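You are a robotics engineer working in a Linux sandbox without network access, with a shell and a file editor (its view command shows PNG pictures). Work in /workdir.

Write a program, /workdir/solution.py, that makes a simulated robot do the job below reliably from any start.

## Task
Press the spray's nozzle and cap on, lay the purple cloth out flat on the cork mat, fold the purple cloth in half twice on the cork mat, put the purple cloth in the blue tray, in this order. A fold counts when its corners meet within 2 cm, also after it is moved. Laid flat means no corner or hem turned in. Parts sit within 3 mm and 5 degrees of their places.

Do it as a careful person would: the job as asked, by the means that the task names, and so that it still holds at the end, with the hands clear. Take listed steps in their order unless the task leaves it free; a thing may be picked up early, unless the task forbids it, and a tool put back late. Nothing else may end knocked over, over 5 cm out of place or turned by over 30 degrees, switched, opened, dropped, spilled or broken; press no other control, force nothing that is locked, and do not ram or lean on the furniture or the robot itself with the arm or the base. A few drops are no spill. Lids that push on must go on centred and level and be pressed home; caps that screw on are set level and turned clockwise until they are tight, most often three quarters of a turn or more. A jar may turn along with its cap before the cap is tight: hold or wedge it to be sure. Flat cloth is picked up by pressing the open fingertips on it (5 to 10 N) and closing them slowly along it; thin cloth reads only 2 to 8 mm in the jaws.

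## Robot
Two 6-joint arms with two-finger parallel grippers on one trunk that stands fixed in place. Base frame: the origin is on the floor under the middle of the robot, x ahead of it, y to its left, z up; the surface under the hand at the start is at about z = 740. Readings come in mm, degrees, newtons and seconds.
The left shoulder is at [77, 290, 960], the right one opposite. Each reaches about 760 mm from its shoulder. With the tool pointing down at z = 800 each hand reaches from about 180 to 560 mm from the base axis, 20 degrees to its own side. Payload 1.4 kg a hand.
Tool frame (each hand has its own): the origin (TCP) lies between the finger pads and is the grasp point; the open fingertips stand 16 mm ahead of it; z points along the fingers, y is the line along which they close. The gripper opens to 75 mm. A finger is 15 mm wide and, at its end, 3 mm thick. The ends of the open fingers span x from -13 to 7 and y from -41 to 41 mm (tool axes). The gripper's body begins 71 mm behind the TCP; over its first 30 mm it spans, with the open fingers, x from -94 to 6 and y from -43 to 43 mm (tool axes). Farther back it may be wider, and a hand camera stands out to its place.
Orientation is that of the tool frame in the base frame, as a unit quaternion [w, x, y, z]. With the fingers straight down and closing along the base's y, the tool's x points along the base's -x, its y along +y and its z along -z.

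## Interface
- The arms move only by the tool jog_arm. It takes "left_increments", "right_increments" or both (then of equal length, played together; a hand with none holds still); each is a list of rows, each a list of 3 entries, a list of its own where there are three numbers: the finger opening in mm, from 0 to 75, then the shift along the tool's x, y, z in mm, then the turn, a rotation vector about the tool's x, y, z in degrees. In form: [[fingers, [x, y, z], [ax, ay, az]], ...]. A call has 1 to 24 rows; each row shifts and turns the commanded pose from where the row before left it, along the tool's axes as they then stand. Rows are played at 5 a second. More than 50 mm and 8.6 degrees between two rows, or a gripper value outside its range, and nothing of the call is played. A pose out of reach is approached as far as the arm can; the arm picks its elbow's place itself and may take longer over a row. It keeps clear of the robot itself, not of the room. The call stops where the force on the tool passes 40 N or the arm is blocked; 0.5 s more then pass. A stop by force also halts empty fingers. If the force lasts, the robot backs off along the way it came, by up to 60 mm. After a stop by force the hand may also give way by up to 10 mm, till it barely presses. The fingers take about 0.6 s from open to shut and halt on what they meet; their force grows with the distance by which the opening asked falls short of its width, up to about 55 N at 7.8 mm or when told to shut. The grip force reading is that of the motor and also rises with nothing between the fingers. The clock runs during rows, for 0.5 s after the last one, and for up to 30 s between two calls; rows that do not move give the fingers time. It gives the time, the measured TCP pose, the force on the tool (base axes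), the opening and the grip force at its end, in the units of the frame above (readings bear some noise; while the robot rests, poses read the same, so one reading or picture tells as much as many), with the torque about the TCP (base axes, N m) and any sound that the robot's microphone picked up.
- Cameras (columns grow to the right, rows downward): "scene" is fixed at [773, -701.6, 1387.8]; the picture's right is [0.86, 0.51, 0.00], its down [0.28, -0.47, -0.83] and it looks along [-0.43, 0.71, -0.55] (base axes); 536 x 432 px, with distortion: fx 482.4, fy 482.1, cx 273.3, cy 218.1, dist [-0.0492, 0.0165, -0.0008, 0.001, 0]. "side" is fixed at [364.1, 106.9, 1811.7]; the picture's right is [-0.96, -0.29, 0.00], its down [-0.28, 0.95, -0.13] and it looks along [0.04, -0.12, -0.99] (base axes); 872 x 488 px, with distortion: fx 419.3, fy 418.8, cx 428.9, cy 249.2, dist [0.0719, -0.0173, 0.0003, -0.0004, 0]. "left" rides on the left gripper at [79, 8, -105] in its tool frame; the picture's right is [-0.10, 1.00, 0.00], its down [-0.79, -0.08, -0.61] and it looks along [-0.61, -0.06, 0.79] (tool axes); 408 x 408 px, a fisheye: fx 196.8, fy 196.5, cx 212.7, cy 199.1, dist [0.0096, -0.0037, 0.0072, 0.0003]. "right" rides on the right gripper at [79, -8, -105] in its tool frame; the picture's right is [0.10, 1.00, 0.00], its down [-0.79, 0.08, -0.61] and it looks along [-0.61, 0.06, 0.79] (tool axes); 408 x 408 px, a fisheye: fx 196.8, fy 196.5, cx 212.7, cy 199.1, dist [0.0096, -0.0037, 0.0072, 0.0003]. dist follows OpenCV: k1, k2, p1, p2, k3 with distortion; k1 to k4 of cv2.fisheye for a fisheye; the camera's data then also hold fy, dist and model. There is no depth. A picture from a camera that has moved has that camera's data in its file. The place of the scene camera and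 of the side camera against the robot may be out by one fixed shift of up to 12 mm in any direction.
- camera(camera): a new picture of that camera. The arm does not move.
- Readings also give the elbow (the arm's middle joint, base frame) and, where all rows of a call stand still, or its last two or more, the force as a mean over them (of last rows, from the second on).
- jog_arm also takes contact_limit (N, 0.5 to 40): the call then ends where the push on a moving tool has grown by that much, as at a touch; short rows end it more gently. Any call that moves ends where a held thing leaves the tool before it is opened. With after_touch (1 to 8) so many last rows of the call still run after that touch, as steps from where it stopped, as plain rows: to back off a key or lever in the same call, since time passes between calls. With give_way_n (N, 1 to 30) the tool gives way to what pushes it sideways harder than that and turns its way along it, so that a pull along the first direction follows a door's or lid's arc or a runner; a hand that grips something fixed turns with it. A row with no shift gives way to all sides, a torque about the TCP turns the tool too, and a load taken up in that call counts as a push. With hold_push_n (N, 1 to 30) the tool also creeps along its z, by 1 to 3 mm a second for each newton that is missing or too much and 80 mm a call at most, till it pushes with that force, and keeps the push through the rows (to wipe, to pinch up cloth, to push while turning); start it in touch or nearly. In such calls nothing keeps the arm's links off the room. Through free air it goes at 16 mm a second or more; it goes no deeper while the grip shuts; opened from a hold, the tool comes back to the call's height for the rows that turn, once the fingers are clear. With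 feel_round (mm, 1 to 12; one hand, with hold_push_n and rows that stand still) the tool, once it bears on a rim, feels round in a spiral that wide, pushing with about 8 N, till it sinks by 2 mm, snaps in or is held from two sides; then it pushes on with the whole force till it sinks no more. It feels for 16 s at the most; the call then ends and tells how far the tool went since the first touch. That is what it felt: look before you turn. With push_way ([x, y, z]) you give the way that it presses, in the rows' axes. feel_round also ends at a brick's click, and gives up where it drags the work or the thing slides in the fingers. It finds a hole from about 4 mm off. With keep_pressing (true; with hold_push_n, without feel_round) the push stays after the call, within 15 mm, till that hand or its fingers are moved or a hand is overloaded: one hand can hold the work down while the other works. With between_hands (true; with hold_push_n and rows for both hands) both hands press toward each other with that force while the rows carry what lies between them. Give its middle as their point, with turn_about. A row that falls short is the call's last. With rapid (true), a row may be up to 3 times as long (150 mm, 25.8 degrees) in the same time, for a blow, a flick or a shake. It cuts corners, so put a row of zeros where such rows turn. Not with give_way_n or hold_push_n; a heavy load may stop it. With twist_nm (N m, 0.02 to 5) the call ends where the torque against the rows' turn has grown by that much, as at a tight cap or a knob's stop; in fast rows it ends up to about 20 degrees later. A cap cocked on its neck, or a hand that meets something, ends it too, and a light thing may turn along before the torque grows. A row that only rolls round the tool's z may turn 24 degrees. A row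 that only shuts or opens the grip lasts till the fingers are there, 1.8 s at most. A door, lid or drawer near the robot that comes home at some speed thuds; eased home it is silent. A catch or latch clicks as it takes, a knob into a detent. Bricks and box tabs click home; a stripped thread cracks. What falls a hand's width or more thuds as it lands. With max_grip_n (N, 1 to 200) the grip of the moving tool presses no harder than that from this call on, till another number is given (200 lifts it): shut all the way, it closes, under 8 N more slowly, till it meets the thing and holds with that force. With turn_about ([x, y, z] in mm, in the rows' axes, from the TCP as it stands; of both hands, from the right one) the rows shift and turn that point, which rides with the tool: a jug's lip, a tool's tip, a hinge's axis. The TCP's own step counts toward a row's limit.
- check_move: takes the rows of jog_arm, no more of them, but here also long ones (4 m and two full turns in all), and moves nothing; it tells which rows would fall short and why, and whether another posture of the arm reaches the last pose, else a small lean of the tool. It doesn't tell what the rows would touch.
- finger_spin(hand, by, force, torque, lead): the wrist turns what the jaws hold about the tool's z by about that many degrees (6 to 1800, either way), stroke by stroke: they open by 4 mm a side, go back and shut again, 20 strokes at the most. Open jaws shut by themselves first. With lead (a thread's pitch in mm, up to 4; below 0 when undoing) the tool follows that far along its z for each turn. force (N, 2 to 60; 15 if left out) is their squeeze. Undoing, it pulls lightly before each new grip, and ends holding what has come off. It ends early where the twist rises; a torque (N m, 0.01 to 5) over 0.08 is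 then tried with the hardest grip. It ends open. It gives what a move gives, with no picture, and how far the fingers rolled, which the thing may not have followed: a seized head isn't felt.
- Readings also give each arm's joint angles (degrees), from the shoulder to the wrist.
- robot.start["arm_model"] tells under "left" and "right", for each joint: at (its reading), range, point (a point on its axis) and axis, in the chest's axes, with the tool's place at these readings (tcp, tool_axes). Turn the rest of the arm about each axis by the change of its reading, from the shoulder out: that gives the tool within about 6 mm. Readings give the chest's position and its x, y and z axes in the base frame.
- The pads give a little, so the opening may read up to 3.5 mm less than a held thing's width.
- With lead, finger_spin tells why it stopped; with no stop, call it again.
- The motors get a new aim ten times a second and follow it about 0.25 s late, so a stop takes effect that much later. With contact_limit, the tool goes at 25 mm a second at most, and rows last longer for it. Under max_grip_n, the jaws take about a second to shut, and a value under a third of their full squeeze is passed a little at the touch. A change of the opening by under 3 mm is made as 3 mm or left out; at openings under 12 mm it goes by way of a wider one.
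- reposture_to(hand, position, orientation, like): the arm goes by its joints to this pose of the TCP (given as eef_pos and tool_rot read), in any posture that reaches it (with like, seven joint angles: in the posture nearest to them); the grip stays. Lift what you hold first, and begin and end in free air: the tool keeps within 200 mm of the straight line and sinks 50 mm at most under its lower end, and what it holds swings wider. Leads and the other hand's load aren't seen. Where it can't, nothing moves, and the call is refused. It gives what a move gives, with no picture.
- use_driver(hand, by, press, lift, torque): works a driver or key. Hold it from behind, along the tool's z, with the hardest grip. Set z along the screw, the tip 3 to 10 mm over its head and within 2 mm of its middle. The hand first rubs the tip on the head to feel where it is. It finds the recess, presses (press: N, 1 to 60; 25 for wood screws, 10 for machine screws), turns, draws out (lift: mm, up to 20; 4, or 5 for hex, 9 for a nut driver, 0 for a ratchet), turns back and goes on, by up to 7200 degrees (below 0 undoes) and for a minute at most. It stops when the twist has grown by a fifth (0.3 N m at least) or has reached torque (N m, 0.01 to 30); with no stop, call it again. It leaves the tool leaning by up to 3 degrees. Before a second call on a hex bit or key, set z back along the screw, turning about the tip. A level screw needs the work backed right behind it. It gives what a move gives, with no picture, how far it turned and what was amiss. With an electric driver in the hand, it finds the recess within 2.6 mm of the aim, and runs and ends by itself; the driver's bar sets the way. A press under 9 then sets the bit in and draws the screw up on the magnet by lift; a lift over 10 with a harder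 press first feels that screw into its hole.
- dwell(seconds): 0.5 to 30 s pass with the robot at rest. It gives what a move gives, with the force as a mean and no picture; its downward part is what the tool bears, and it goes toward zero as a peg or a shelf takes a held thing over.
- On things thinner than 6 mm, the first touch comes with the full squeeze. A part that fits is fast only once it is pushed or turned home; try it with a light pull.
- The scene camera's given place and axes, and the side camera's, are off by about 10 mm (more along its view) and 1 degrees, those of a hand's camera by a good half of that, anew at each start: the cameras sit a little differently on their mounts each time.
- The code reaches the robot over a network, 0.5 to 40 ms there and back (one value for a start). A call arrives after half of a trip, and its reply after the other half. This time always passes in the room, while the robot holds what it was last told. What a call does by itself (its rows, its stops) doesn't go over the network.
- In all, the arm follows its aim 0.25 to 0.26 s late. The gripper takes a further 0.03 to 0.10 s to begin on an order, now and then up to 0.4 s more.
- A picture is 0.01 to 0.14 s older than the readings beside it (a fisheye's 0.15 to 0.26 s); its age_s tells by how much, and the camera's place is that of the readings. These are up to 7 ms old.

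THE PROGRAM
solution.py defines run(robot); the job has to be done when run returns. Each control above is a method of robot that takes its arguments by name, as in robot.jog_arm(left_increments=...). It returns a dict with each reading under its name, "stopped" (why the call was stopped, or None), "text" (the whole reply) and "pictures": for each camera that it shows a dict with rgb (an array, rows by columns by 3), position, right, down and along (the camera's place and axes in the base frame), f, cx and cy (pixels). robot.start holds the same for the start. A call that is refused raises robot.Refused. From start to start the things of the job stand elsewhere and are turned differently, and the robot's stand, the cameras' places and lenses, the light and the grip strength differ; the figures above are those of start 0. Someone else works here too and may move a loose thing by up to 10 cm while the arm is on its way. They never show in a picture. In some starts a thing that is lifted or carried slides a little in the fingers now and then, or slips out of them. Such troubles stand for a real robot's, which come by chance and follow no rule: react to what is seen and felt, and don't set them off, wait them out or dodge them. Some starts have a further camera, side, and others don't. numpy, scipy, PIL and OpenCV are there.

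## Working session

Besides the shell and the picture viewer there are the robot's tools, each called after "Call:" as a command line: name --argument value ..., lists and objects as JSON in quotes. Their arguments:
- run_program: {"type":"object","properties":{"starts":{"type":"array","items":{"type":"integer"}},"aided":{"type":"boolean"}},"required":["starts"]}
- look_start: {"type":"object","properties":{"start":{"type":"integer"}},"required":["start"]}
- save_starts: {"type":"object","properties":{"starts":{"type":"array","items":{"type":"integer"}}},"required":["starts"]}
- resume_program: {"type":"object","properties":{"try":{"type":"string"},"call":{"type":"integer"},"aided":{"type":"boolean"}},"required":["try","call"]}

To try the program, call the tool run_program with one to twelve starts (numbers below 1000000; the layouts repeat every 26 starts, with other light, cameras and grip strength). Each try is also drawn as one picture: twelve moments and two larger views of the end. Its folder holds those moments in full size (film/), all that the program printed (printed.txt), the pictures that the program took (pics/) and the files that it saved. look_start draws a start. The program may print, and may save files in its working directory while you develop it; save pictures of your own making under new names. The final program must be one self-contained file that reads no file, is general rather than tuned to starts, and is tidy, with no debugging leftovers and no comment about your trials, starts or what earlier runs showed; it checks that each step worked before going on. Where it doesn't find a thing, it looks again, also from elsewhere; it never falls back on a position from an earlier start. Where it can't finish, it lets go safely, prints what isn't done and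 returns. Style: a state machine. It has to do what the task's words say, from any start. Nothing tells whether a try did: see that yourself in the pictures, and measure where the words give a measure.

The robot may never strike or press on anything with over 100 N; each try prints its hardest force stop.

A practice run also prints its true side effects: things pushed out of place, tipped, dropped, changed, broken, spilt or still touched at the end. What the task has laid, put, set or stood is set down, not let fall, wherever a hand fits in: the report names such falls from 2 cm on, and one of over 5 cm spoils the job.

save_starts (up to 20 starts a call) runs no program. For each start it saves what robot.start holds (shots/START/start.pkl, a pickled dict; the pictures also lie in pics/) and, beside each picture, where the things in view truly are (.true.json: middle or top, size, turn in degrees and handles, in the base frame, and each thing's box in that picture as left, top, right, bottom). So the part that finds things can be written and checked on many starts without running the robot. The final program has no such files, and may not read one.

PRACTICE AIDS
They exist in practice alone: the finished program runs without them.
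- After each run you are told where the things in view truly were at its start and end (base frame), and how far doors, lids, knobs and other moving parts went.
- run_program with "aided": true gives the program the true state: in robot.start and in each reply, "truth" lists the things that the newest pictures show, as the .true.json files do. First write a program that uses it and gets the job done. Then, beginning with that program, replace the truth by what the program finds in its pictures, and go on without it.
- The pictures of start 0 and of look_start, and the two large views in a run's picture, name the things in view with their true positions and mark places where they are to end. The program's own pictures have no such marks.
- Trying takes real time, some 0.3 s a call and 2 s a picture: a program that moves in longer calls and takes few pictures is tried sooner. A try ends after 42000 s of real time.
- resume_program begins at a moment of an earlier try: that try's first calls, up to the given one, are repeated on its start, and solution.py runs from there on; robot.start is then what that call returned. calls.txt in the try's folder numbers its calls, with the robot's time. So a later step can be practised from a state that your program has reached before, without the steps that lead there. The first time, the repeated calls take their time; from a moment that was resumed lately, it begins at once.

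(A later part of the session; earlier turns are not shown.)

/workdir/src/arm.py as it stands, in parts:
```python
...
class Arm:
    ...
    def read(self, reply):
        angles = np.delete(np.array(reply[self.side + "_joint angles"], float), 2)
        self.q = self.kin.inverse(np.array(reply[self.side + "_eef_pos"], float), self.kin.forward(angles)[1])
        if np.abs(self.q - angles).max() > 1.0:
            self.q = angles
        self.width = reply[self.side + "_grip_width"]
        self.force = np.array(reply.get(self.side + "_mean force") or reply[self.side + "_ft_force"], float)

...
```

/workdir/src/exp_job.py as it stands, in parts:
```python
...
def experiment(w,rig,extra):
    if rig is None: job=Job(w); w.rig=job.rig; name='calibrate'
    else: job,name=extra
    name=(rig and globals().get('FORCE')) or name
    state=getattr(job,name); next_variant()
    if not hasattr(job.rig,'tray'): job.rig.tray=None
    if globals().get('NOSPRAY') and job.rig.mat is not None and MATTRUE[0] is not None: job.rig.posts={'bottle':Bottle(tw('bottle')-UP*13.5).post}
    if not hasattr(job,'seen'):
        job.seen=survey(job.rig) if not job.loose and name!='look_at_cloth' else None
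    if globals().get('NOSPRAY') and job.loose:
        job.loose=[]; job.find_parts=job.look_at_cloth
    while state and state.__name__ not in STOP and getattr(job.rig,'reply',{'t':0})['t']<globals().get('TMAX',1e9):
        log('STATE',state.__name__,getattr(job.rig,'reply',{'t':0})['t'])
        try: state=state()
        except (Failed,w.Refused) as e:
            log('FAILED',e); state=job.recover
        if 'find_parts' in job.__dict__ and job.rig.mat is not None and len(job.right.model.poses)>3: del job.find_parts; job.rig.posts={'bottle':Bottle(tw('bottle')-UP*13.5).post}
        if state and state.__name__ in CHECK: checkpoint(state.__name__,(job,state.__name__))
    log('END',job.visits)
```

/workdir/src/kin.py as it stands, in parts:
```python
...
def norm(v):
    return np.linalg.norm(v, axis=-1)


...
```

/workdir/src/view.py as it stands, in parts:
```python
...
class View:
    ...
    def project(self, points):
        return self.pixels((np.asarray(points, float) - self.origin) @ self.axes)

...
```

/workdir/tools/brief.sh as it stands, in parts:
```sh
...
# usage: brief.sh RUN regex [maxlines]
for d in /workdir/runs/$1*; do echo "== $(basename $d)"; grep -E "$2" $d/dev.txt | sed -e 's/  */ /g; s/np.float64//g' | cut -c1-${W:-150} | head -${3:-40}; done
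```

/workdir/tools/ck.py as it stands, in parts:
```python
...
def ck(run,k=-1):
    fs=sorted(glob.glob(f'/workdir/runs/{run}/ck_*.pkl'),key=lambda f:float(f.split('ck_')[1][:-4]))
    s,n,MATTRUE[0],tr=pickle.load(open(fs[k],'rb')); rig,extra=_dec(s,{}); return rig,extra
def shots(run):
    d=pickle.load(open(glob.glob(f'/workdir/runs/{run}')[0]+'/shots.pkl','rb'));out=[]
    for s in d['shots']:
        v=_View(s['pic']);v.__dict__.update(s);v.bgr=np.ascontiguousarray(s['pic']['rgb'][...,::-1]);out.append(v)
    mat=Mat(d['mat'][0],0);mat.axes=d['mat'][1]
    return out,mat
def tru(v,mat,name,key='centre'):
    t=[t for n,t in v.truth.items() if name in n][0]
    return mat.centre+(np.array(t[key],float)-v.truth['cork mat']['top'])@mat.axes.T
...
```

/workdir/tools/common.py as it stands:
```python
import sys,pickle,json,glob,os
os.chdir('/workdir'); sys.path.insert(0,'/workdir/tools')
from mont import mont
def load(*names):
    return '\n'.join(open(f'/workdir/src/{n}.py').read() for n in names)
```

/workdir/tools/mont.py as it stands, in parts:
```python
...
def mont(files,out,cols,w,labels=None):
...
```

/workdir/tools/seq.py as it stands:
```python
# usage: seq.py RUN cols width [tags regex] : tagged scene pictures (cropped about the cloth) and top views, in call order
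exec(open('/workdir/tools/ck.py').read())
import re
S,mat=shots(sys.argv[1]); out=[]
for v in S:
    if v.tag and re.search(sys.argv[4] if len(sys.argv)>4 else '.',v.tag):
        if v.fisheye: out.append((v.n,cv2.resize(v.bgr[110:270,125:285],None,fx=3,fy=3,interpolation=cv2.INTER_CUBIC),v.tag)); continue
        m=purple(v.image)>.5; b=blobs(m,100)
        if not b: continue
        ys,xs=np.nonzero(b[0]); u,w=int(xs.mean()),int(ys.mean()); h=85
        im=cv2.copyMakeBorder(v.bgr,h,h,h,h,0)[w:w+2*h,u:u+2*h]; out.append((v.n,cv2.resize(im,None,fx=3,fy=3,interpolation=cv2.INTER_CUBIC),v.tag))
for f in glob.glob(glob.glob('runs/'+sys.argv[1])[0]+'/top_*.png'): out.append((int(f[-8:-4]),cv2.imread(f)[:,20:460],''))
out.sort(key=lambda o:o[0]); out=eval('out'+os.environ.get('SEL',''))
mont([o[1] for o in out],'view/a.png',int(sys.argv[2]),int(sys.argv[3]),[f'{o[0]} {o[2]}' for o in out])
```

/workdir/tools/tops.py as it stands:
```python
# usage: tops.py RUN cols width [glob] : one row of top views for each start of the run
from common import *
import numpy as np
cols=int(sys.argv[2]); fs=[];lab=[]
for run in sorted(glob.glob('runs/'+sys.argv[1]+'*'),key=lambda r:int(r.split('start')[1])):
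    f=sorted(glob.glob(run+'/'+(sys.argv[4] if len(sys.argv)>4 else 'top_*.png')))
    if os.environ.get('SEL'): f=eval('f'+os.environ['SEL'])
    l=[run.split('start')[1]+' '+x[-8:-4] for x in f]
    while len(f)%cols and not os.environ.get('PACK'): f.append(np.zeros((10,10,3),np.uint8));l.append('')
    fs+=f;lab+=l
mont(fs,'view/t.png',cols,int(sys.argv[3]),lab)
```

```bash
cd /workdir; cut -c1-170 runs/028_start4/dev.txt | sed 's/np.float64//g; s/  */ /g'; tools/py tools/seq.py 028_start4 6 300
```

```text
[203] VARIANT {}
[208] STATE fold_first 302.3
[209] spy start [[658, 83, 746], [369, 89, 749], [364, -202, 744], [658, -207, 745]]
[209] rake cost 24 [(-90, 10), (90, 10)]
[213] raked left 1.6 tip-edge [13.2 3.8 1.3]
[216] raked right 2.2 tip-edge [24.2 -2.1 0.6]
[218] corners [[658, 80, 747], [381, 80, 744], [388, -201, 744], [653, -208, 745]]
[219] STOP jog_arm stopped in row 4 (left hand): the held thing left the tool; the commanded pose is now the measured one
[219] FAILED the cloth was not carried all the way (stopped in row 4 (left hand): the held thing left the tool; the commanded pose is now the measured one)
[219] STATE recover 319.6
[224] STATE look_at_cloth 327.6
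[229] QUAD look area 0.94 sides [273.8 296.3 295.7 289.5] gaps [ 4.1 3.3 9.2 14.7] wob 10.2
[229] TRUE look 0.96 top 761.0 sides [282. 266. 278. 288.] z [ 4. 11. 1. 2.]
[229] STATE spread_cloth 332.0
[229] choose 12 [(0, 25), (3, 28)]
[233] hover left (0, 45) 0.0
[235] hover right (-22, 35) 0.0
[239] pinch [('l', [7.8, -18.0, -0.8], 2.3, (4.5)), ('r', [7.9, 15.8, -0.8], 2.2, (9.3))]
[241] stretch 222.52 223.59 1.37
[242] stretch 230.55 228.9 2.18
[243] stretch 238.58 232.44 3.2
[244] stretch 242.61 233.37 3.48
[245] stretch 246.63 234.59 3.88
[247] spy hang [[268, 66, 1072], [223, 97, 834], [225, -181, 818], [267, -175, 1075]]
[249] laid 1.0 -1.61 214.63 243.63 [((3, 49), (0, 50)), ((-21, 38), (-22, 30))]
[251] spy laid [[641, 76, 754], [380, 95, 754], [374, -190, 744], [644, -163, 760]]
[254] STATE look_at_cloth 381.2
[259] QUAD look area 0.92 sides [296.8 272.4 283.8 282.8] gaps [7.7 3.2 6.2 8.1] wob 15.0
[259] TRUE look 0.93 top 768.0 sides [271. 280. 280. 291.] z [ 4. 10. 1. 1.]
[259] STATE spread_cloth 385.6
[259] choose 14 [(1, 23), (2, 27)]
[263] hover left (-59, 10) 0.0
[265] hover right (45, 10) 0.0
[269] pinch [('l', [-1.7, -4.5, 1.2], 1.1, (7.1)), ('r', [-2.0, 7.5, 0.9], 2.4, (7.0))]
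[271] stretch 242.45 239.05 0.78
[272] stretch 250.49 248.82 1.5
[273] stretch 258.53 251.99 2.49
[274] stretch 262.58 253.28 2.79
[275] stretch 266.62 254.22 3.35
[277] spy hang [[749, 74, 797], [690, 83, 1037], [677, -183, 1050], [742, -212, 835]]
[279] laid -1.0 -2.77 235.37 263.62 [((-58, 8), (-59, 10)), ((48, 9), (52, 10))]
[281] spy laid [[655, 86, 750], [402, 75, 759], [402, -180, 777], [643, -209, 747]]
[284] STATE look_at_cloth 432.7
[289] QUAD look area 0.89 sides [258.2 301.4 275.5 285.3] gaps [ 2.5 6. 2.4 10.8] wob 8.1
[289] TRUE look 0.9 top 770.0 sides [275. 268. 261. 294.] z [ 7. 24. 7. 4.]
[289] STATE spread_cloth 436.4
[289] choose 8 [(0, 24), (3, 26)]
[293] hover left (-14, 40) 0.0
[295] hover right (-7, 30) 0.0
[299] pinch [('l', [7.0, -19.0, -1.1], 2.4, (5.5)), ('r', [5.8, 14.2, -1.2], 2.2, (10.4))]
[301] stretch 231.01 231.04 1.17
[302] stretch 239.04 240.17 1.21
[303] stretch 247.08 245.16 1.85
[304] stretch 255.11 247.84 2.53
[305] stretch 259.15 248.75 2.86
[306] stretch 263.18 249.73 3.35
[307] stretch 267.22 250.73 3.38
[308] stretch 271.25 251.25 4.13
[310] spy hang [[265, 75, 1065], [214, 93, 832], [219, -188, 826], [270, -174, 1073]]
[312] laid 1.0 -3.03 222.95 268.25 [((-12, 43), (-14, 45)), ((-3, 32), (-7, 30))]
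[314] spy laid [[638, 80, 746], [359, 103, 746], [373, -192, 750], [654, -169, 762]]
[317] STATE look_at_cloth 487.9
[322] QUAD look area 0.95 sides [291.5 278.1 292.9 298.8] gaps [6.7 6.4 6.3 6. ] wob 9.8
[322] TRUE look 0.96 top 757.0 sides [287. 295. 274. 277.] z [1. 2. 8. 1.]
[322] STATE spread_cloth 492.2
[322] choose 6 [(1, 29), (2, 30)]
[326] hover left (-45, 10) 0.0
[328] hover right (45, 10) 0.0
[332] pinch [('l', [-3.9, -7.2, 1.2], 2.1, (4.9)), ('r', [-6.6, 10.3, 0.8], 2.3, (7.4))]
[334] stretch 243.14 240.85 0.74
[335] stretch 251.19 247.72 1.51
[336] stretch 259.23 251.44 2.77
[337] stretch 263.28 252.79 2.82
[338] stretch 267.32 254.08 3.74
[340] spy hang [[703, 63, 806], [684, 86, 1050], [685, -168, 1039], [738, -209, 848]]
[342] laid -1.0 1.04 235.0 264.32 [((-46, 8), (-45, 10)), ((45, 9), (45, 10))]
[344] spy laid [[642, 74, 744], [396, 79, 767], [392, -171, 756], [646, -184, 751]]
[347] STATE look_at_cloth 539.3
[352] QUAD look area 0.81 sides [271.7 240.1 274.9 285.2] gaps [ 2.6 3.1 4.2 14.6] wob 19.1
[352] TRUE look 0.81 top 780.0 sides [256. 291. 256. 262.] z [ 1. 9. 7. 10.]
[352] STATE spread_cloth 542.9
[352] choose 24 [(1, 29), (0, 25)]
[356] hover left (-29, 30) 0.0
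[358] hover right (37, 50) 0.0
[362] pinch [('l', [8.2, -4.8, 1.3], 2.0, (1.6)), ('r', [-4.1, 5.8, -1.2], 2.4, (4.6))]
[364] stretch 224.32 214.26 1.2
[365] stretch 232.36 224.85 1.12
[366] stretch 240.39 233.6 1.01
[367] stretch 248.42 241.57 1.0
[368] stretch 256.45 247.58 1.9
[369] stretch 264.49 251.14 2.25
[370] stretch 268.52 252.11 3.19
[371] stretch 272.55 253.46 3.44
[372] stretch 276.57 254.92 3.94
[374] spy hang [[265, -185, 1072], [260, 93, 1065], [212, 21, 804], [216, -171, 872]]
[376] laid 1.0 86.3 218.14 273.57 [((-115, 31), (-67, 50)), ((-47, 55), (-44, 50))]
[378] spy laid [[628, -189, 756], [631, 99, 763], [374, 76, 750], [435, -190, 744]]
[381] STATE look_at_cloth 598.8
[386] QUAD look area 0.86 sides [261.6 263.6 291. 285.2] gaps [25.3 1.5 6.3 8.6] wob 18.2
[386] TRUE look 0.87 top 770.0 sides [278. 288. 272. 213.] z [1. 5. 6. 1.]
[386] STATE spread_cloth 603.6
[386] choose 13 [(2, 29), (1, 28)]
[390] hover left (-44, 30) 0.0
[392] hover right (29, 50) 0.03
[396] pinch [('l', [17.6, -2.7, 1.6], 2.1, (1.0)), ('r', [-2.9, 4.0, -1.3], 1.9, (4.9))]
[397] TEXT right hand out of reach, approached as far as the arm can: row 20 (row 20: joint 4 at its end (1 is at the shoulder); short by 11.0 mm and 1.0 degrees)
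[398] stretch 226.99 226.23 1.07
[399] stretch 235.02 233.5 0.56
[400] stretch 243.04 241.44 1.33
[401] stretch 251.07 246.44 2.2
[402] stretch 255.1 249.62 1.87
[403] stretch 263.13 253.4 3.53
[404] stretch 267.15 255.67 3.78
[406] spy hang [[276, -175, 810], [273, -172, 1053], [262, 108, 1063], [235, 78, 815]]
[407] STOP jog_arm stopped in row 16 (right hand): the held thing left the tool; the commanded pose is now the measured one
[407] FAILED the cloth was not carried all the way (stopped in row 16 (right hand): the held thing left the tool; the commanded pose is now the measured one)
[407] STATE recover 643.7
[413] STATE look_at_cloth 661.9
[418] QUAD look area 0.52 sides [303.2 284.1 212.4 112.6] gaps [ 9.4 22.3 6. 1.8] wob 15.5
[418] TRUE look 0.54 top 787.0 sides [190. 238. 231. 130.] z [ 1. 27. 44. 3.]
[418] STATE spread_cloth 666.1
[418] choose 27 [(0, 86), (2, 48)]
[422] hover left (-14, 10) 0.04
[424] hover right (67, 10) 0.0
[428] pinch [('l', [1.3, -9.2, 1.9], 1.9, (7.7)), ('r', [-9.0, 8.4, 1.4], 6.8, (5.9))]
[430] stretch 244.76 244.0 0.9
[431] stretch 252.8 251.98 1.19
[432] stretch 260.84 259.83 1.69
[433] stretch 268.87 265.3 1.7
[434] stretch 276.9 269.54 2.62
[435] stretch 280.94 271.31 2.94
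[436] stretch 284.97 273.33 3.16
[437] stretch 289.01 275.46 3.5
[439] spy hang [[694, 109, 978], [773, -83, 939], [651, -195, 1048], [723, -10, 1032]]
[441] laid -1.0 22.84 236.61 286.01 [((-38, 9), (-37, 10)), ((45, 9), (45, 10))]
[443] spy laid [[440, 83, 744], [586, -63, 771], [385, -192, 788], [507, 11, 752]]
[446] STATE look_at_cloth 716.9
[451] QUAD look area 0.51 sides [271.8 191.9 118.3 319.5] gaps [10. 9. 5. 5.6] wob 11.4
[451] TRUE look 0.54 top 772.0 sides [200. 260. 262. 98.] z [ 1. 28. 29. 8.]
[451] STATE fetch_cloth 720.5
[455] hover left (-29, 40) 0.0
[458] pinch [('l', [3.0, -5.2, -0.1], 1.9, (6.42))]
[462] STATE look_at_cloth 749.7
[467] QUAD look area 0.61 sides [267.4 194. 169.6 364.5] gaps [25.7 21.2 19.1 24.5] wob 18.3
[467] TRUE look 0.63 top 775.0 sides [244. 253. 68. 136.] z [ 1. 15. 9. 1.]
[467] STATE spread_cloth 754.1
[467] choose 66 [(3, 73), (1, 31)]
[471] hover left (-22, 10) 0.02
[473] hover right (67, 10) 0.0
[477] pinch [('l', [-1.5, -9.2, 1.9], 6.0, (7.3)), ('r', [-9.4, 8.0, 0.6], 3.0, (4.4))]
[479] stretch 266.85 264.01 1.39
[480] stretch 274.88 273.71 1.53
[481] stretch 282.91 281.06 1.84
[482] stretch 290.95 286.68 2.03
[483] stretch 298.98 292.53 2.34
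[484] stretch 307.01 297.65 2.99
[485] stretch 311.04 300.33 3.06
[486] stretch 315.07 302.41 3.33
[487] stretch 319.1 304.48 3.58
[488] stretch 323.14 306.74 4.02
[490] spy hang [[755, -78, 895], [677, -200, 1061], [759, 9, 1056], [710, 87, 983]]
[492] laid -1.0 21.89 259.24 320.14 [((-44, 8), (-45, 10)), ((46, 9), (45, 10))]
[494] spy laid [[622, -75, 758], [408, -199, 778], [496, 14, 747], [488, 91, 744]]
[497] STATE look_at_cloth 806.8
[502] QUAD look area 0.66 sides [299.5 241.1 136.6 345.5] gaps [27.7 17.7 7.1 13.3] wob 14.1
[502] TRUE look 0.68 top 770.0 sides [257. 226. 98. 221.] z [10. 27. 11. 1.]
[502] STATE spread_cloth 810.4
[502] choose 41 [(0, 31), (1, 36)]
[506] hover left (-44, 50) 0.03
[508] hover right (59, 10) 0.0
[512] pinch [('l', [-4.1, -11.8, 0.4], 2.0, (3.8)), ('r', [7.2, -1.0, 1.2], 5.0, (6.6))]
[514] stretch 220.59 215.58 1.01
[515] stretch 228.62 224.72 1.21
[516] stretch 236.64 229.15 2.38
[517] stretch 240.67 230.15 2.66
[518] stretch 244.7 231.36 3.14
[519] stretch 248.73 232.58 3.65
[521] spy hang [[261, 92, 1072], [252, -164, 1072], [152, -95, 866], [209, 120, 862]]
[523] laid 1.0 -56.89 213.28 245.73 [((8, 54), (14, 50)), ((117, 9), (67, 50))]
[525] spy laid [[631, 92, 762], [630, -168, 761], [439, -89, 745], [394, 92, 744]]
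[528] STATE look_at_cloth 861.9
[529] TEXT left hand out of reach, approached as far as the arm can: row 14 (row 14: joint 4 at its end (1 is at the shoulder); short by 18.0 mm and 2.0 degrees)
[533] QUAD look area 0.8 sides [283.8 276.2 265.4 238.7] gaps [10.1 8.1 15.5 4.7] wob 30.2
[533] TRUE look 0.82 top 767.0 sides [279. 247. 198. 274.] z [10. 24. 11. 2.]
[533] STATE spread_cloth 867.1
[533] choose 31 [(2, 20), (1, 29)]
[537] hover left (-14, 45) 0.01
[539] hover right (7, 45) 0.0
[543] pinch [('l', [6.7, -1.3, -0.4], 2.4, (6.8)), ('r', [5.1, 3.7, -1.4], 2.4, (7.6))]
[545] stretch 238.85 232.54 0.91
[546] stretch 246.87 240.35 0.87
[547] stretch 254.9 248.22 1.42
[548] stretch 262.93 254.32 1.89
[549] stretch 270.95 257.7 2.65
[550] stretch 274.98 259.57 3.33
[551] stretch 279.0 260.17 3.14
[552] stretch 283.02 261.5 4.32
[554] spy hang [[723, -167, 816], [719, -184, 1043], [705, 83, 1044], [728, 115, 846]]
[556] laid -1.0 85.84 232.02 280.02 [((-99, 48), (-97, 50)), ((-79, 49), (-67, 50))]
[558] spy laid [[653, -157, 750], [420, -190, 760], [424, 83, 765], [586, 112, 744]]
[561] STATE look_at_cloth 923.6
[566] QUAD look area 0.83 sides [280.9 276.2 253.4 283.3] gaps [17.6 13.6 10.7 13.9] wob 14.8
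[566] TRUE look 0.85 top 765.0 sides [266. 273. 232. 278.] z [11. 16. 16. 1.]
[566] STATE spread_cloth 929.2
[566] choose 44 [(3, 28), (0, 33)]
[570] hover left (-59, 30) 0.02
[572] hover right (-7, 35) 0.01
[576] pinch [('l', [4.0, -7.3, -0.4], 2.4, (7.6)), ('r', [1.7, 12.7, -0.9], 2.8, (6.0))]
[578] stretch 212.92 207.94 0.84
[579] stretch 220.94 216.86 1.25
[580] stretch 228.97 221.82 2.35
[581] stretch 233.0 222.93 2.53
[582] stretch 237.03 225.08 3.12
[583] stretch 241.05 226.21 3.39
[585] spy hang [[267, -180, 1055], [201, -197, 856], [198, 77, 831], [243, 79, 1052]]
[587] laid 1.0 15.43 205.64 238.05 [((-76, 32), (-67, 50)), ((-23, 38), (-22, 35))]
[589] spy laid [[649, -170, 747], [390, -176, 762], [395, 98, 759], [630, 87, 753]]
[592] STATE look_at_cloth 980.4
[597] QUAD look area 0.87 sides [270.5 271. 280.8 293.9] gaps [16.3 0.2 12.8 12.7] wob 13.6
[597] TRUE look 0.89 top 765.0 sides [252. 275. 255. 273.] z [ 5. 18. 16. 1.]
[597] STATE spread_cloth 984.8
[597] choose 40 [(2, 33), (1, 37)]
[601] hover left (-52, 10) 0.0
[603] hover right (37, 10) 0.0
[607] pinch [('l', [2.0, -5.2, 0.8], 2.8, (6.8)), ('r', [-2.7, 10.0, 0.6], 2.0, (5.9))]
[609] stretch 231.67 231.13 1.05
[610] stretch 239.71 235.04 2.01
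[611] stretch 247.74 236.87 2.89
[612] stretch 251.77 238.0 3.31
[613] stretch 255.8 239.23 3.86
[615] spy hang [[745, -201, 853], [683, -170, 1051], [688, 87, 1040], [713, 70, 842]]
[617] laid -1.0 -2.61 223.78 252.8 [((-50, 9), (-52, 10)), ((40, 9), (37, 10))]
[619] spy laid [[595, -210, 757], [401, -177, 771], [402, 84, 761], [627, 59, 744]]
[622] STATE look_at_cloth 1031.3
[627] QUAD look area 0.79 sides [227.9 276.5 273.6 289.4] gaps [ 1.7 7.9 20.9 16.4] wob 13.9
[627] TRUE look 0.81 top 774.0 sides [217. 268. 244. 271.] z [14. 15. 2. 1.]
[627] STATE spread_cloth 1034.8
[627] choose 39 [(3, 11), (0, 32)]
[631] hover left (-14, 40) 0.0
[633] hover right (-37, 30) 0.0
[637] pinch [('l', [6.4, -18.9, -0.6], 2.0, (5.3)), ('r', [2.7, 10.8, -0.7], 3.1, (10.4))]
[639] stretch 210.9 210.3 1.04
[640] stretch 218.92 215.72 1.78
[641] stretch 226.94 218.97 2.75
[642] stretch 230.96 219.48 3.4
[643] stretch 234.98 221.06 4.03
[645] spy hang [[263, -173, 1077], [189, -163, 827], [204, 114, 849], [271, 58, 1054]]
[647] laid 1.0 -10.97 203.25 231.98 [((-3, 43), (-7, 45)), ((-25, 32), (-22, 35))]
[649] spy laid [[665, -161, 779], [408, -176, 757], [381, 105, 753], [640, 77, 744]]
[652] STATE look_at_cloth 1084.0
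[657] QUAD look area 0.89 sides [266.7 288.8 285.5 287.4] gaps [ 9.3 10.2 8.7 12.6] wob 10.3
[657] TRUE look 0.91 top 759.0 sides [273. 277. 263. 277.] z [12. 14. 9. 1.]
[657] STATE spread_cloth 1088.1
[657] choose 31 [(3, 12), (2, 33)]
[661] hover left (-14, 40) 0.0
[663] hover right (29, 35) 0.03
[667] pinch [('l', [1.4, -3.7, -0.5], 2.2, (6.4)), ('r', [11.1, 3.6, -1.1], 1.9, (6.1))]
[669] stretch 225.97 222.98 1.19
[670] stretch 233.99 231.65 1.07
[671] stretch 242.01 239.21 1.25
[672] stretch 250.03 244.07 2.01
[673] stretch 258.05 246.55 2.75
[674] stretch 262.06 248.2 3.2
[675] stretch 266.08 249.23 3.52
[676] stretch 270.1 250.33 4.11
[678] spy hang [[768, 98, 807], [747, -185, 817], [719, -173, 1041], [716, 83, 1046]]
[680] laid -1.0 -89.3 219.8 267.1 [((74, 43), (59, 40)), ((117, 37), (112, 35))]
[682] spy laid [[663, 101, 755], [655, -182, 757], [411, -178, 751], [412, 86, 753]]
[685] STATE look_at_cloth 1143.5
[690] QUAD look area 0.95 sides [299.8 277.3 282.7 299.3] gaps [ 5.5 0.5 1.3 18.8] wob 13.4
[690] TRUE look 0.95 top 759.0 sides [284. 286. 273. 263.] z [10. 14. 1. 1.]
[690] STATE spread_cloth 1148.7
[690] choose 15 [(0, 25), (1, 27)]
[694] hover left (-14, 40) 0.03
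[696] hover right (0, 35) 0.0
[700] pinch [('l', [7.9, -18.4, -1.4], 2.5, (8.8)), ('r', [6.7, 15.3, -1.3], 2.8, (7.2))]
[702] stretch 216.47 213.54 1.18
[703] stretch 224.49 224.04 1.23
[704] stretch 232.51 231.91 1.45
[705] stretch 240.53 234.56 2.2
[706] stretch 244.55 235.56 2.93
[707] stretch 248.57 236.74 3.32
[708] stretch 252.59 237.36 3.77
[710] spy hang [[262, 68, 1079], [254, -159, 1065], [197, -192, 826], [223, 75, 844]]
[712] laid 1.0 -0.23 209.03 249.59 [((-15, 43), (-14, 45)), ((0, 38), (0, 35))]
[714] spy laid [[633, 71, 760], [635, -158, 755], [363, -197, 744], [381, 77, 744]]
[717] STATE look_at_cloth 1200.0
[722] QUAD look area 0.95 sides [295.9 276.9 291.6 297.6] gaps [ 5.6 4. 4.4 19.6] wob 13.7
[722] TRUE look 0.96 top 760.0 sides [278. 273. 274. 275.] z [11. 1. 1. 1.]
[722] STATE spread_cloth 1204.2
[722] choose 9 [(2, 28), (1, 26)]
[726] hover left (-67, 40) 0.01
[728] hover right (0, 35) 0.0
[732] pinch [('l', [21.5, -5.5, -1.0], 2.4, (6.3)), ('r', [2.9, 2.7, -1.5], 3.2, (9.0))]
[735] stretch 240.77 233.93 1.44
[736] stretch 248.79 236.91 2.25
[737] stretch 256.81 239.46 3.28
[738] stretch 260.83 241.46 3.76
[739] stretch 264.85 242.59 4.6
[741] spy hang [[732, -189, 813], [712, -169, 1044], [701, 64, 1057], [724, 85, 835]]
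[743] laid -1.0 95.51 233.57 261.85 [((-163, 43), (-135, 25)), ((-96, 37), (-82, 30))]
[745] spy laid [[631, -211, 754], [407, -174, 755], [401, 67, 759], [638, 65, 744]]
[748] STATE look_at_cloth 1258.3
[753] QUAD look area 0.89 sides [255.5 292.9 292.8 290.8] gaps [14.3 8.8 21.1 14.6] wob 14.3
[753] TRUE look 0.91 top 766.0 sides [239. 249. 258. 275.] z [14. 1. 1. 1.]
[753] STATE spread_cloth 1264.2
[753] choose 43 [(2, 18), (3, 20)]
[757] hover left (-37, 30) 0.06
[759] hover right (29, 50) 0.0
[763] pinch [('l', [11.4, -3.2, 1.6], 2.1, (2.3)), ('r', [-1.4, 2.9, -1.7], 1.6, (4.5))]
[764] TEXT right hand out of reach, approached as far as the arm can: row 18 (row 18: joint 4 at its end (1 is at the shoulder); short by 11.0 mm and 1.0 degrees)
[765] stretch 230.28 230.54 0.93
[766] stretch 238.31 239.05 1.5
[767] stretch 246.34 244.96 1.77
[768] stretch 254.36 247.99 3.04
[769] stretch 258.39 249.42 2.93
[770] stretch 262.42 250.76 3.98
[772] spy hang [[222, -204, 833], [238, 61, 816], [257, 87, 1058], [253, -161, 1048]]
[774] laid 1.0 87.81 230.25 259.42 [((-124, 31), (-67, 50)), ((-57, 55), (-44, 50))]
[776] spy laid [[412, -211, 757], [403, 74, 749], [632, 83, 760], [642, -173, 753]]
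[777] TEXT left hand out of reach, approached as far as the arm can: row 16 (row 16: the arm is stretched; short by 0.0 mm and 0.0 degrees)
[779] STATE look_at_cloth 1317.6
[784] QUAD look area 0.88 sides [276.8 296.7 263.8 279.8] gaps [11. 18.9 1.9 15.1] wob 12.8
[784] TRUE look 0.87 top 759.0 sides [279. 229. 255. 260.] z [15. 5. 1. 1.]
[784] STATE spread_cloth 1322.2
[784] choose 34 [(1, 28), (0, 35)]
[788] hover left (-59, 10) 0.0
[790] hover right (29, 20) 0.0
[794] pinch [('l', [0.9, -3.5, 0.9], 2.0, (7.1)), ('r', [-4.1, 14.3, 0.3], 2.2, (8.6))]
[796] stretch 227.82 226.8 1.28
[797] stretch 235.85 231.58 1.97
[798] stretch 243.88 233.65 2.81
[799] stretch 247.92 234.23 3.3
[800] stretch 251.95 235.13 3.94
[802] spy hang [[682, -160, 1040], [690, 79, 1029], [712, 95, 841], [727, -151, 854]]
[804] laid -1.0 0.8 220.13 248.95 [((-61, 9), (-59, 10)), ((30, 20), (29, 20))]
[806] spy laid [[381, -163, 756], [389, 83, 757], [616, 97, 744], [626, -147, 745]]
[809] STATE look_at_cloth 1369.1
[814] QUAD look area 0.85 sides [263.1 285.6 281.5 269.6] gaps [ 4.2 13.5 11. 5.5] wob 9.9
[814] TRUE look 0.84 top 771.0 sides [279. 227. 245. 253.] z [17. 9. 1. 2.]
[814] STATE spread_cloth 1372.7
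[814] choose 26 [(2, 22), (1, 29)]
[815] TEXT right hand out of reach, approached as far as the arm can: row 5 (row 5: joint 4 at its end (1 is at the shoulder); short by 5.0 mm and 1.0 degrees)
[818] hover left (-59, 45) 0.06
[820] hover right (67, 30) 0.0
[824] pinch [('l', [-5.8, -2.7, 1.4], 2.3, (3.6)), ('r', [19.9, 2.8, -1.0], 2.0, (7.0))]
[825] TEXT left hand out of reach, approached as far as the arm can: row 19 (row 19: the arm can't take that pose from this posture; short by 11.0 mm and 2.0 degrees)
[826] stretch 212.3 209.74 0.18
[827] stretch 220.32 218.65 0.93
[828] stretch 228.34 225.69 1.25
[829] stretch 232.36 228.45 1.62
[830] stretch 236.38 230.71 1.76
[831] stretch 240.4 232.32 2.42
[832] stretch 244.42 233.52 2.28
[833] stretch 248.44 235.52 2.55
[834] stretch 252.46 236.62 3.06
[836] spy hang [[685, -199, 830], [692, -162, 1030], [710, 68, 1009], [742, 53, 813]]
[838] laid -1.0 -90.77 205.4 249.46 [((26, 49), (29, 50)), ((158, 32), (112, 20))]
[840] spy laid [[609, -188, 747], [399, -160, 752], [407, 61, 744], [665, 65, 744]]
[843] STATE look_at_cloth 1429.0
[848] QUAD look area 0.85 sides [250.8 294.7 282.2 278.7] gaps [13.8 23.6 14.1 12. ] wob 19.8
[848] TRUE look 0.86 top 772.0 sides [236. 232. 254. 258.] z [1. 4. 1. 1.]
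[848] STATE spread_cloth 1434.1
[848] choose 21 [(3, 14), (2, 18)]
[852] hover left (-44, 50) 0.04
[854] hover right (14, 35) 0.01
[858] pinch [('l', [-4.6, -4.2, -0.2], 2.5, (3.4)), ('r', [10.3, 3.8, 0.1], 2.1, (5.0))]
[860] stretch 226.57 219.65 0.67
[861] stretch 234.59 226.32 1.29
[862] stretch 242.61 233.64 1.56
[863] stretch 250.63 238.27 2.25
[864] stretch 254.65 239.64 2.61
[865] stretch 258.67 241.37 3.2
[867] spy hang [[744, 82, 820], [718, -193, 848], [717, -160, 1032], [713, 78, 1036]]
[869] laid -1.0 -96.02 219.93 255.67 [((47, 54), (52, 50)), ((109, 37), (105, 40))]
[871] spy laid [[648, 70, 756], [612, -204, 751], [433, -172, 746], [401, 72, 750]]
[874] STATE look_at_cloth 1492.2
[879] QUAD look area 0.8 sides [227.6 274.1 269. 300.4] gaps [14. 6.5 0.4 18.6] wob 13.0
[879] TRUE look 0.8 top 768.0 sides [273. 193. 261. 255.] z [12. 8. 4. 1.]
[879] STATE fetch_cloth 1497.5
[883] hover left (-14, 40) 0.03
[886] pinch [('l', [5.2, -6.2, -1.0], 3.0, (7.09))]
[890] STATE look_at_cloth 1522.3
[895] QUAD look area 0.39 sides [167.4 382.2 161.4 174.8] gaps [15.7 37.1 22.8 10.6] wob 15.0
[895] TRUE look 0.4 top 776.0 sides [238. 81. 177. 223.] z [31. 14. 5. 24.]
[895] STATE spread_cloth 1526.7
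[895] choose 37 [(2, 29), (0, 36)]
[899] hover left (45, 10) 0.0
[901] hover right (-45, 15) 0.0
[905] pinch [('l', [3.2, -9.7, 0.6], 6.8, (7.3)), ('r', [-1.6, 8.6, 0.7], 2.8, (7.5))]
[907] stretch 273.82 273.66 1.3
[908] stretch 281.83 281.66 1.37
[909] stretch 289.85 291.33 1.48
[910] stretch 297.86 299.28 1.87
[911] stretch 305.87 304.81 1.81
[912] stretch 313.88 310.76 2.31
[913] stretch 317.89 313.65 2.17
[914] stretch 325.89 319.33 2.65
[915] stretch 329.9 321.09 2.83
[916] stretch 333.91 323.04 3.12
[918] spy hang [[225, -196, 1072], [268, -14, 942], [261, 157, 1067], [218, -19, 906]]
[920] laid 1.0 -5.73 265.61 330.91 [((50, 11), (29, 45)), ((-38, 16), (-37, 40))]
[922] spy laid [[619, -186, 766], [559, -19, 749], [648, 141, 791], [492, -31, 757]]
[925] STATE look_at_cloth 1583.8
[930] QUAD look area 0.44 sides [209.2 402.4 199.8 108. ] gaps [ 6.9 39.1 1.7 11.9] wob 33.1
[930] TRUE look 0.43 top 782.0 sides [191. 201. 237. 219.] z [37. 8. 8. 14.]
[930] STATE spread_cloth 1588.2
[930] choose 70 [(2, 29), (3, 26)]
[934] hover left (-37, 40) 0.02
[936] hover right (22, 20) 0.0
[940] pinch [('l', [-7.0, -11.7, 0.3], 2.6, (3.7)), ('r', [2.9, 5.6, -0.8], 1.9, (7.7))]
[942] stretch 212.43 208.64 0.85
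[943] stretch 220.46 218.47 1.21
[944] stretch 228.48 222.2 1.92
[945] stretch 232.51 223.62 2.28
[946] stretch 236.53 225.26 2.58
[947] stretch 240.56 226.21 2.66
[948] stretch 244.58 227.5 3.5
[950] spy hang [[753, -172, 838], [733, 82, 889], [691, 85, 1039], [694, -140, 1045]]
[952] laid -1.0 -37.76 205.07 241.58 [((-1, 41), (0, 40)), ((60, 20), (59, 20))]
[954] spy laid [[604, -194, 751], [602, 53, 744], [383, 79, 765], [398, -141, 755]]
[957] STATE look_at_cloth 1639.3
[957] Traceback (most recent call last):
 File "solution.py", line 1997, in run
 try: experiment(W[0],rig,extra)
 ~~~~~~~~~~^^^^^^^^^^^^^^^^
 File "solution.py", line 2072, in experiment
 try: state=state()
 ~~~~~^^
 File "solution.py", line 1816, in look_at_cloth
 self.count("laying the cloth flat", 30)
 ~~~~~~~~~~^^^^^^^^^^^^^^^^^^^^^^^^^^^^^
 File "solution.py", line 1696, in count
 raise GiveUp(f"{name} did not work in {most} goes")
<run_path>.GiveUp: laying the cloth flat did not work in 30 goes
```

```bash
cd /workdir; sed -i "s/globals().get('TMAX',1e9)/globals().get('TMAX',400)/" src/exp_job.py; sed -i "s/            log('      stretch'.*//" src/cloth.py; SEL='[:12]' PACK=1 python3 tools/tops.py 028 4 430
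```

```text
(no output)
```

View /workdir/view/t.png

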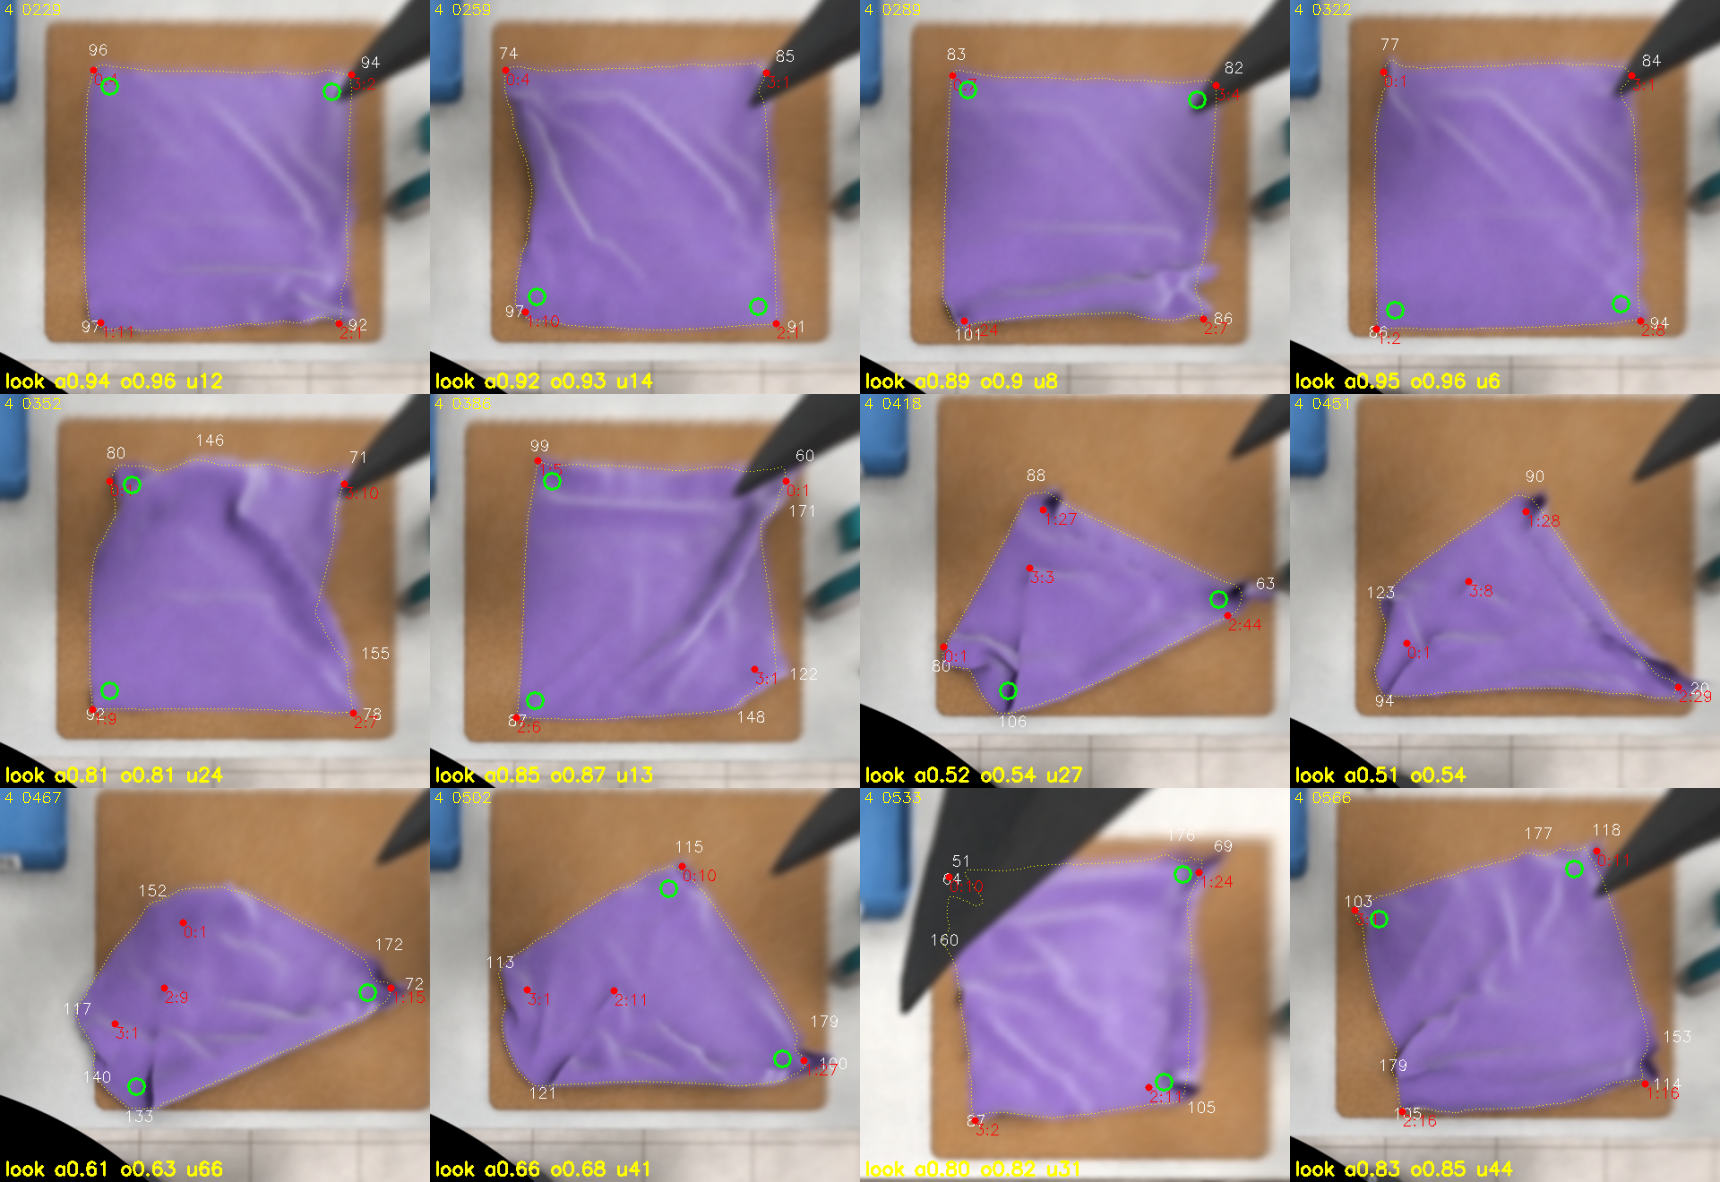

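```bash
cd /workdir && cat > /tmp/a.py <<'E'
exec(open('/workdir/tools/ck.py').read())
S,mat=shots('028_start4'); out=[];lab=[]
for v in S:
    if not v.fisheye: continue
    if v.tag=='raked': out.append(cv2.resize(v.bgr[120:260,135:275],None,fx=3,fy=3,interpolation=cv2.INTER_CUBIC)); lab.append(f'{v.n} raked'); continue
    if v.origin[2]<935 and 400<v.n<700:
        C=tru(v,mat,'cloth','own_corners')
        for k in (1,2):
            if norm(C[k]-v.origin)<215 and C[k,2]>752:
                u,w=np.int32(v.project(C[k])); h=45
                if 50<u<358 and 50<w<270:
                    g=cv2.resize(v.bgr[w-h:w+h,u-h:u+h],None,fx=4.5,fy=4.5,interpolation=cv2.INTER_CUBIC); out.append(cv2.convertScaleAbs(g,alpha=1.3)); lab.append(f'{v.n} c{k} z{C[k,2]-743:.0f}')
mont(out[:10],'view/a.png',5,340,lab[:10])
E
tools/py /tmp/a.py
```

```text
(no output)
```

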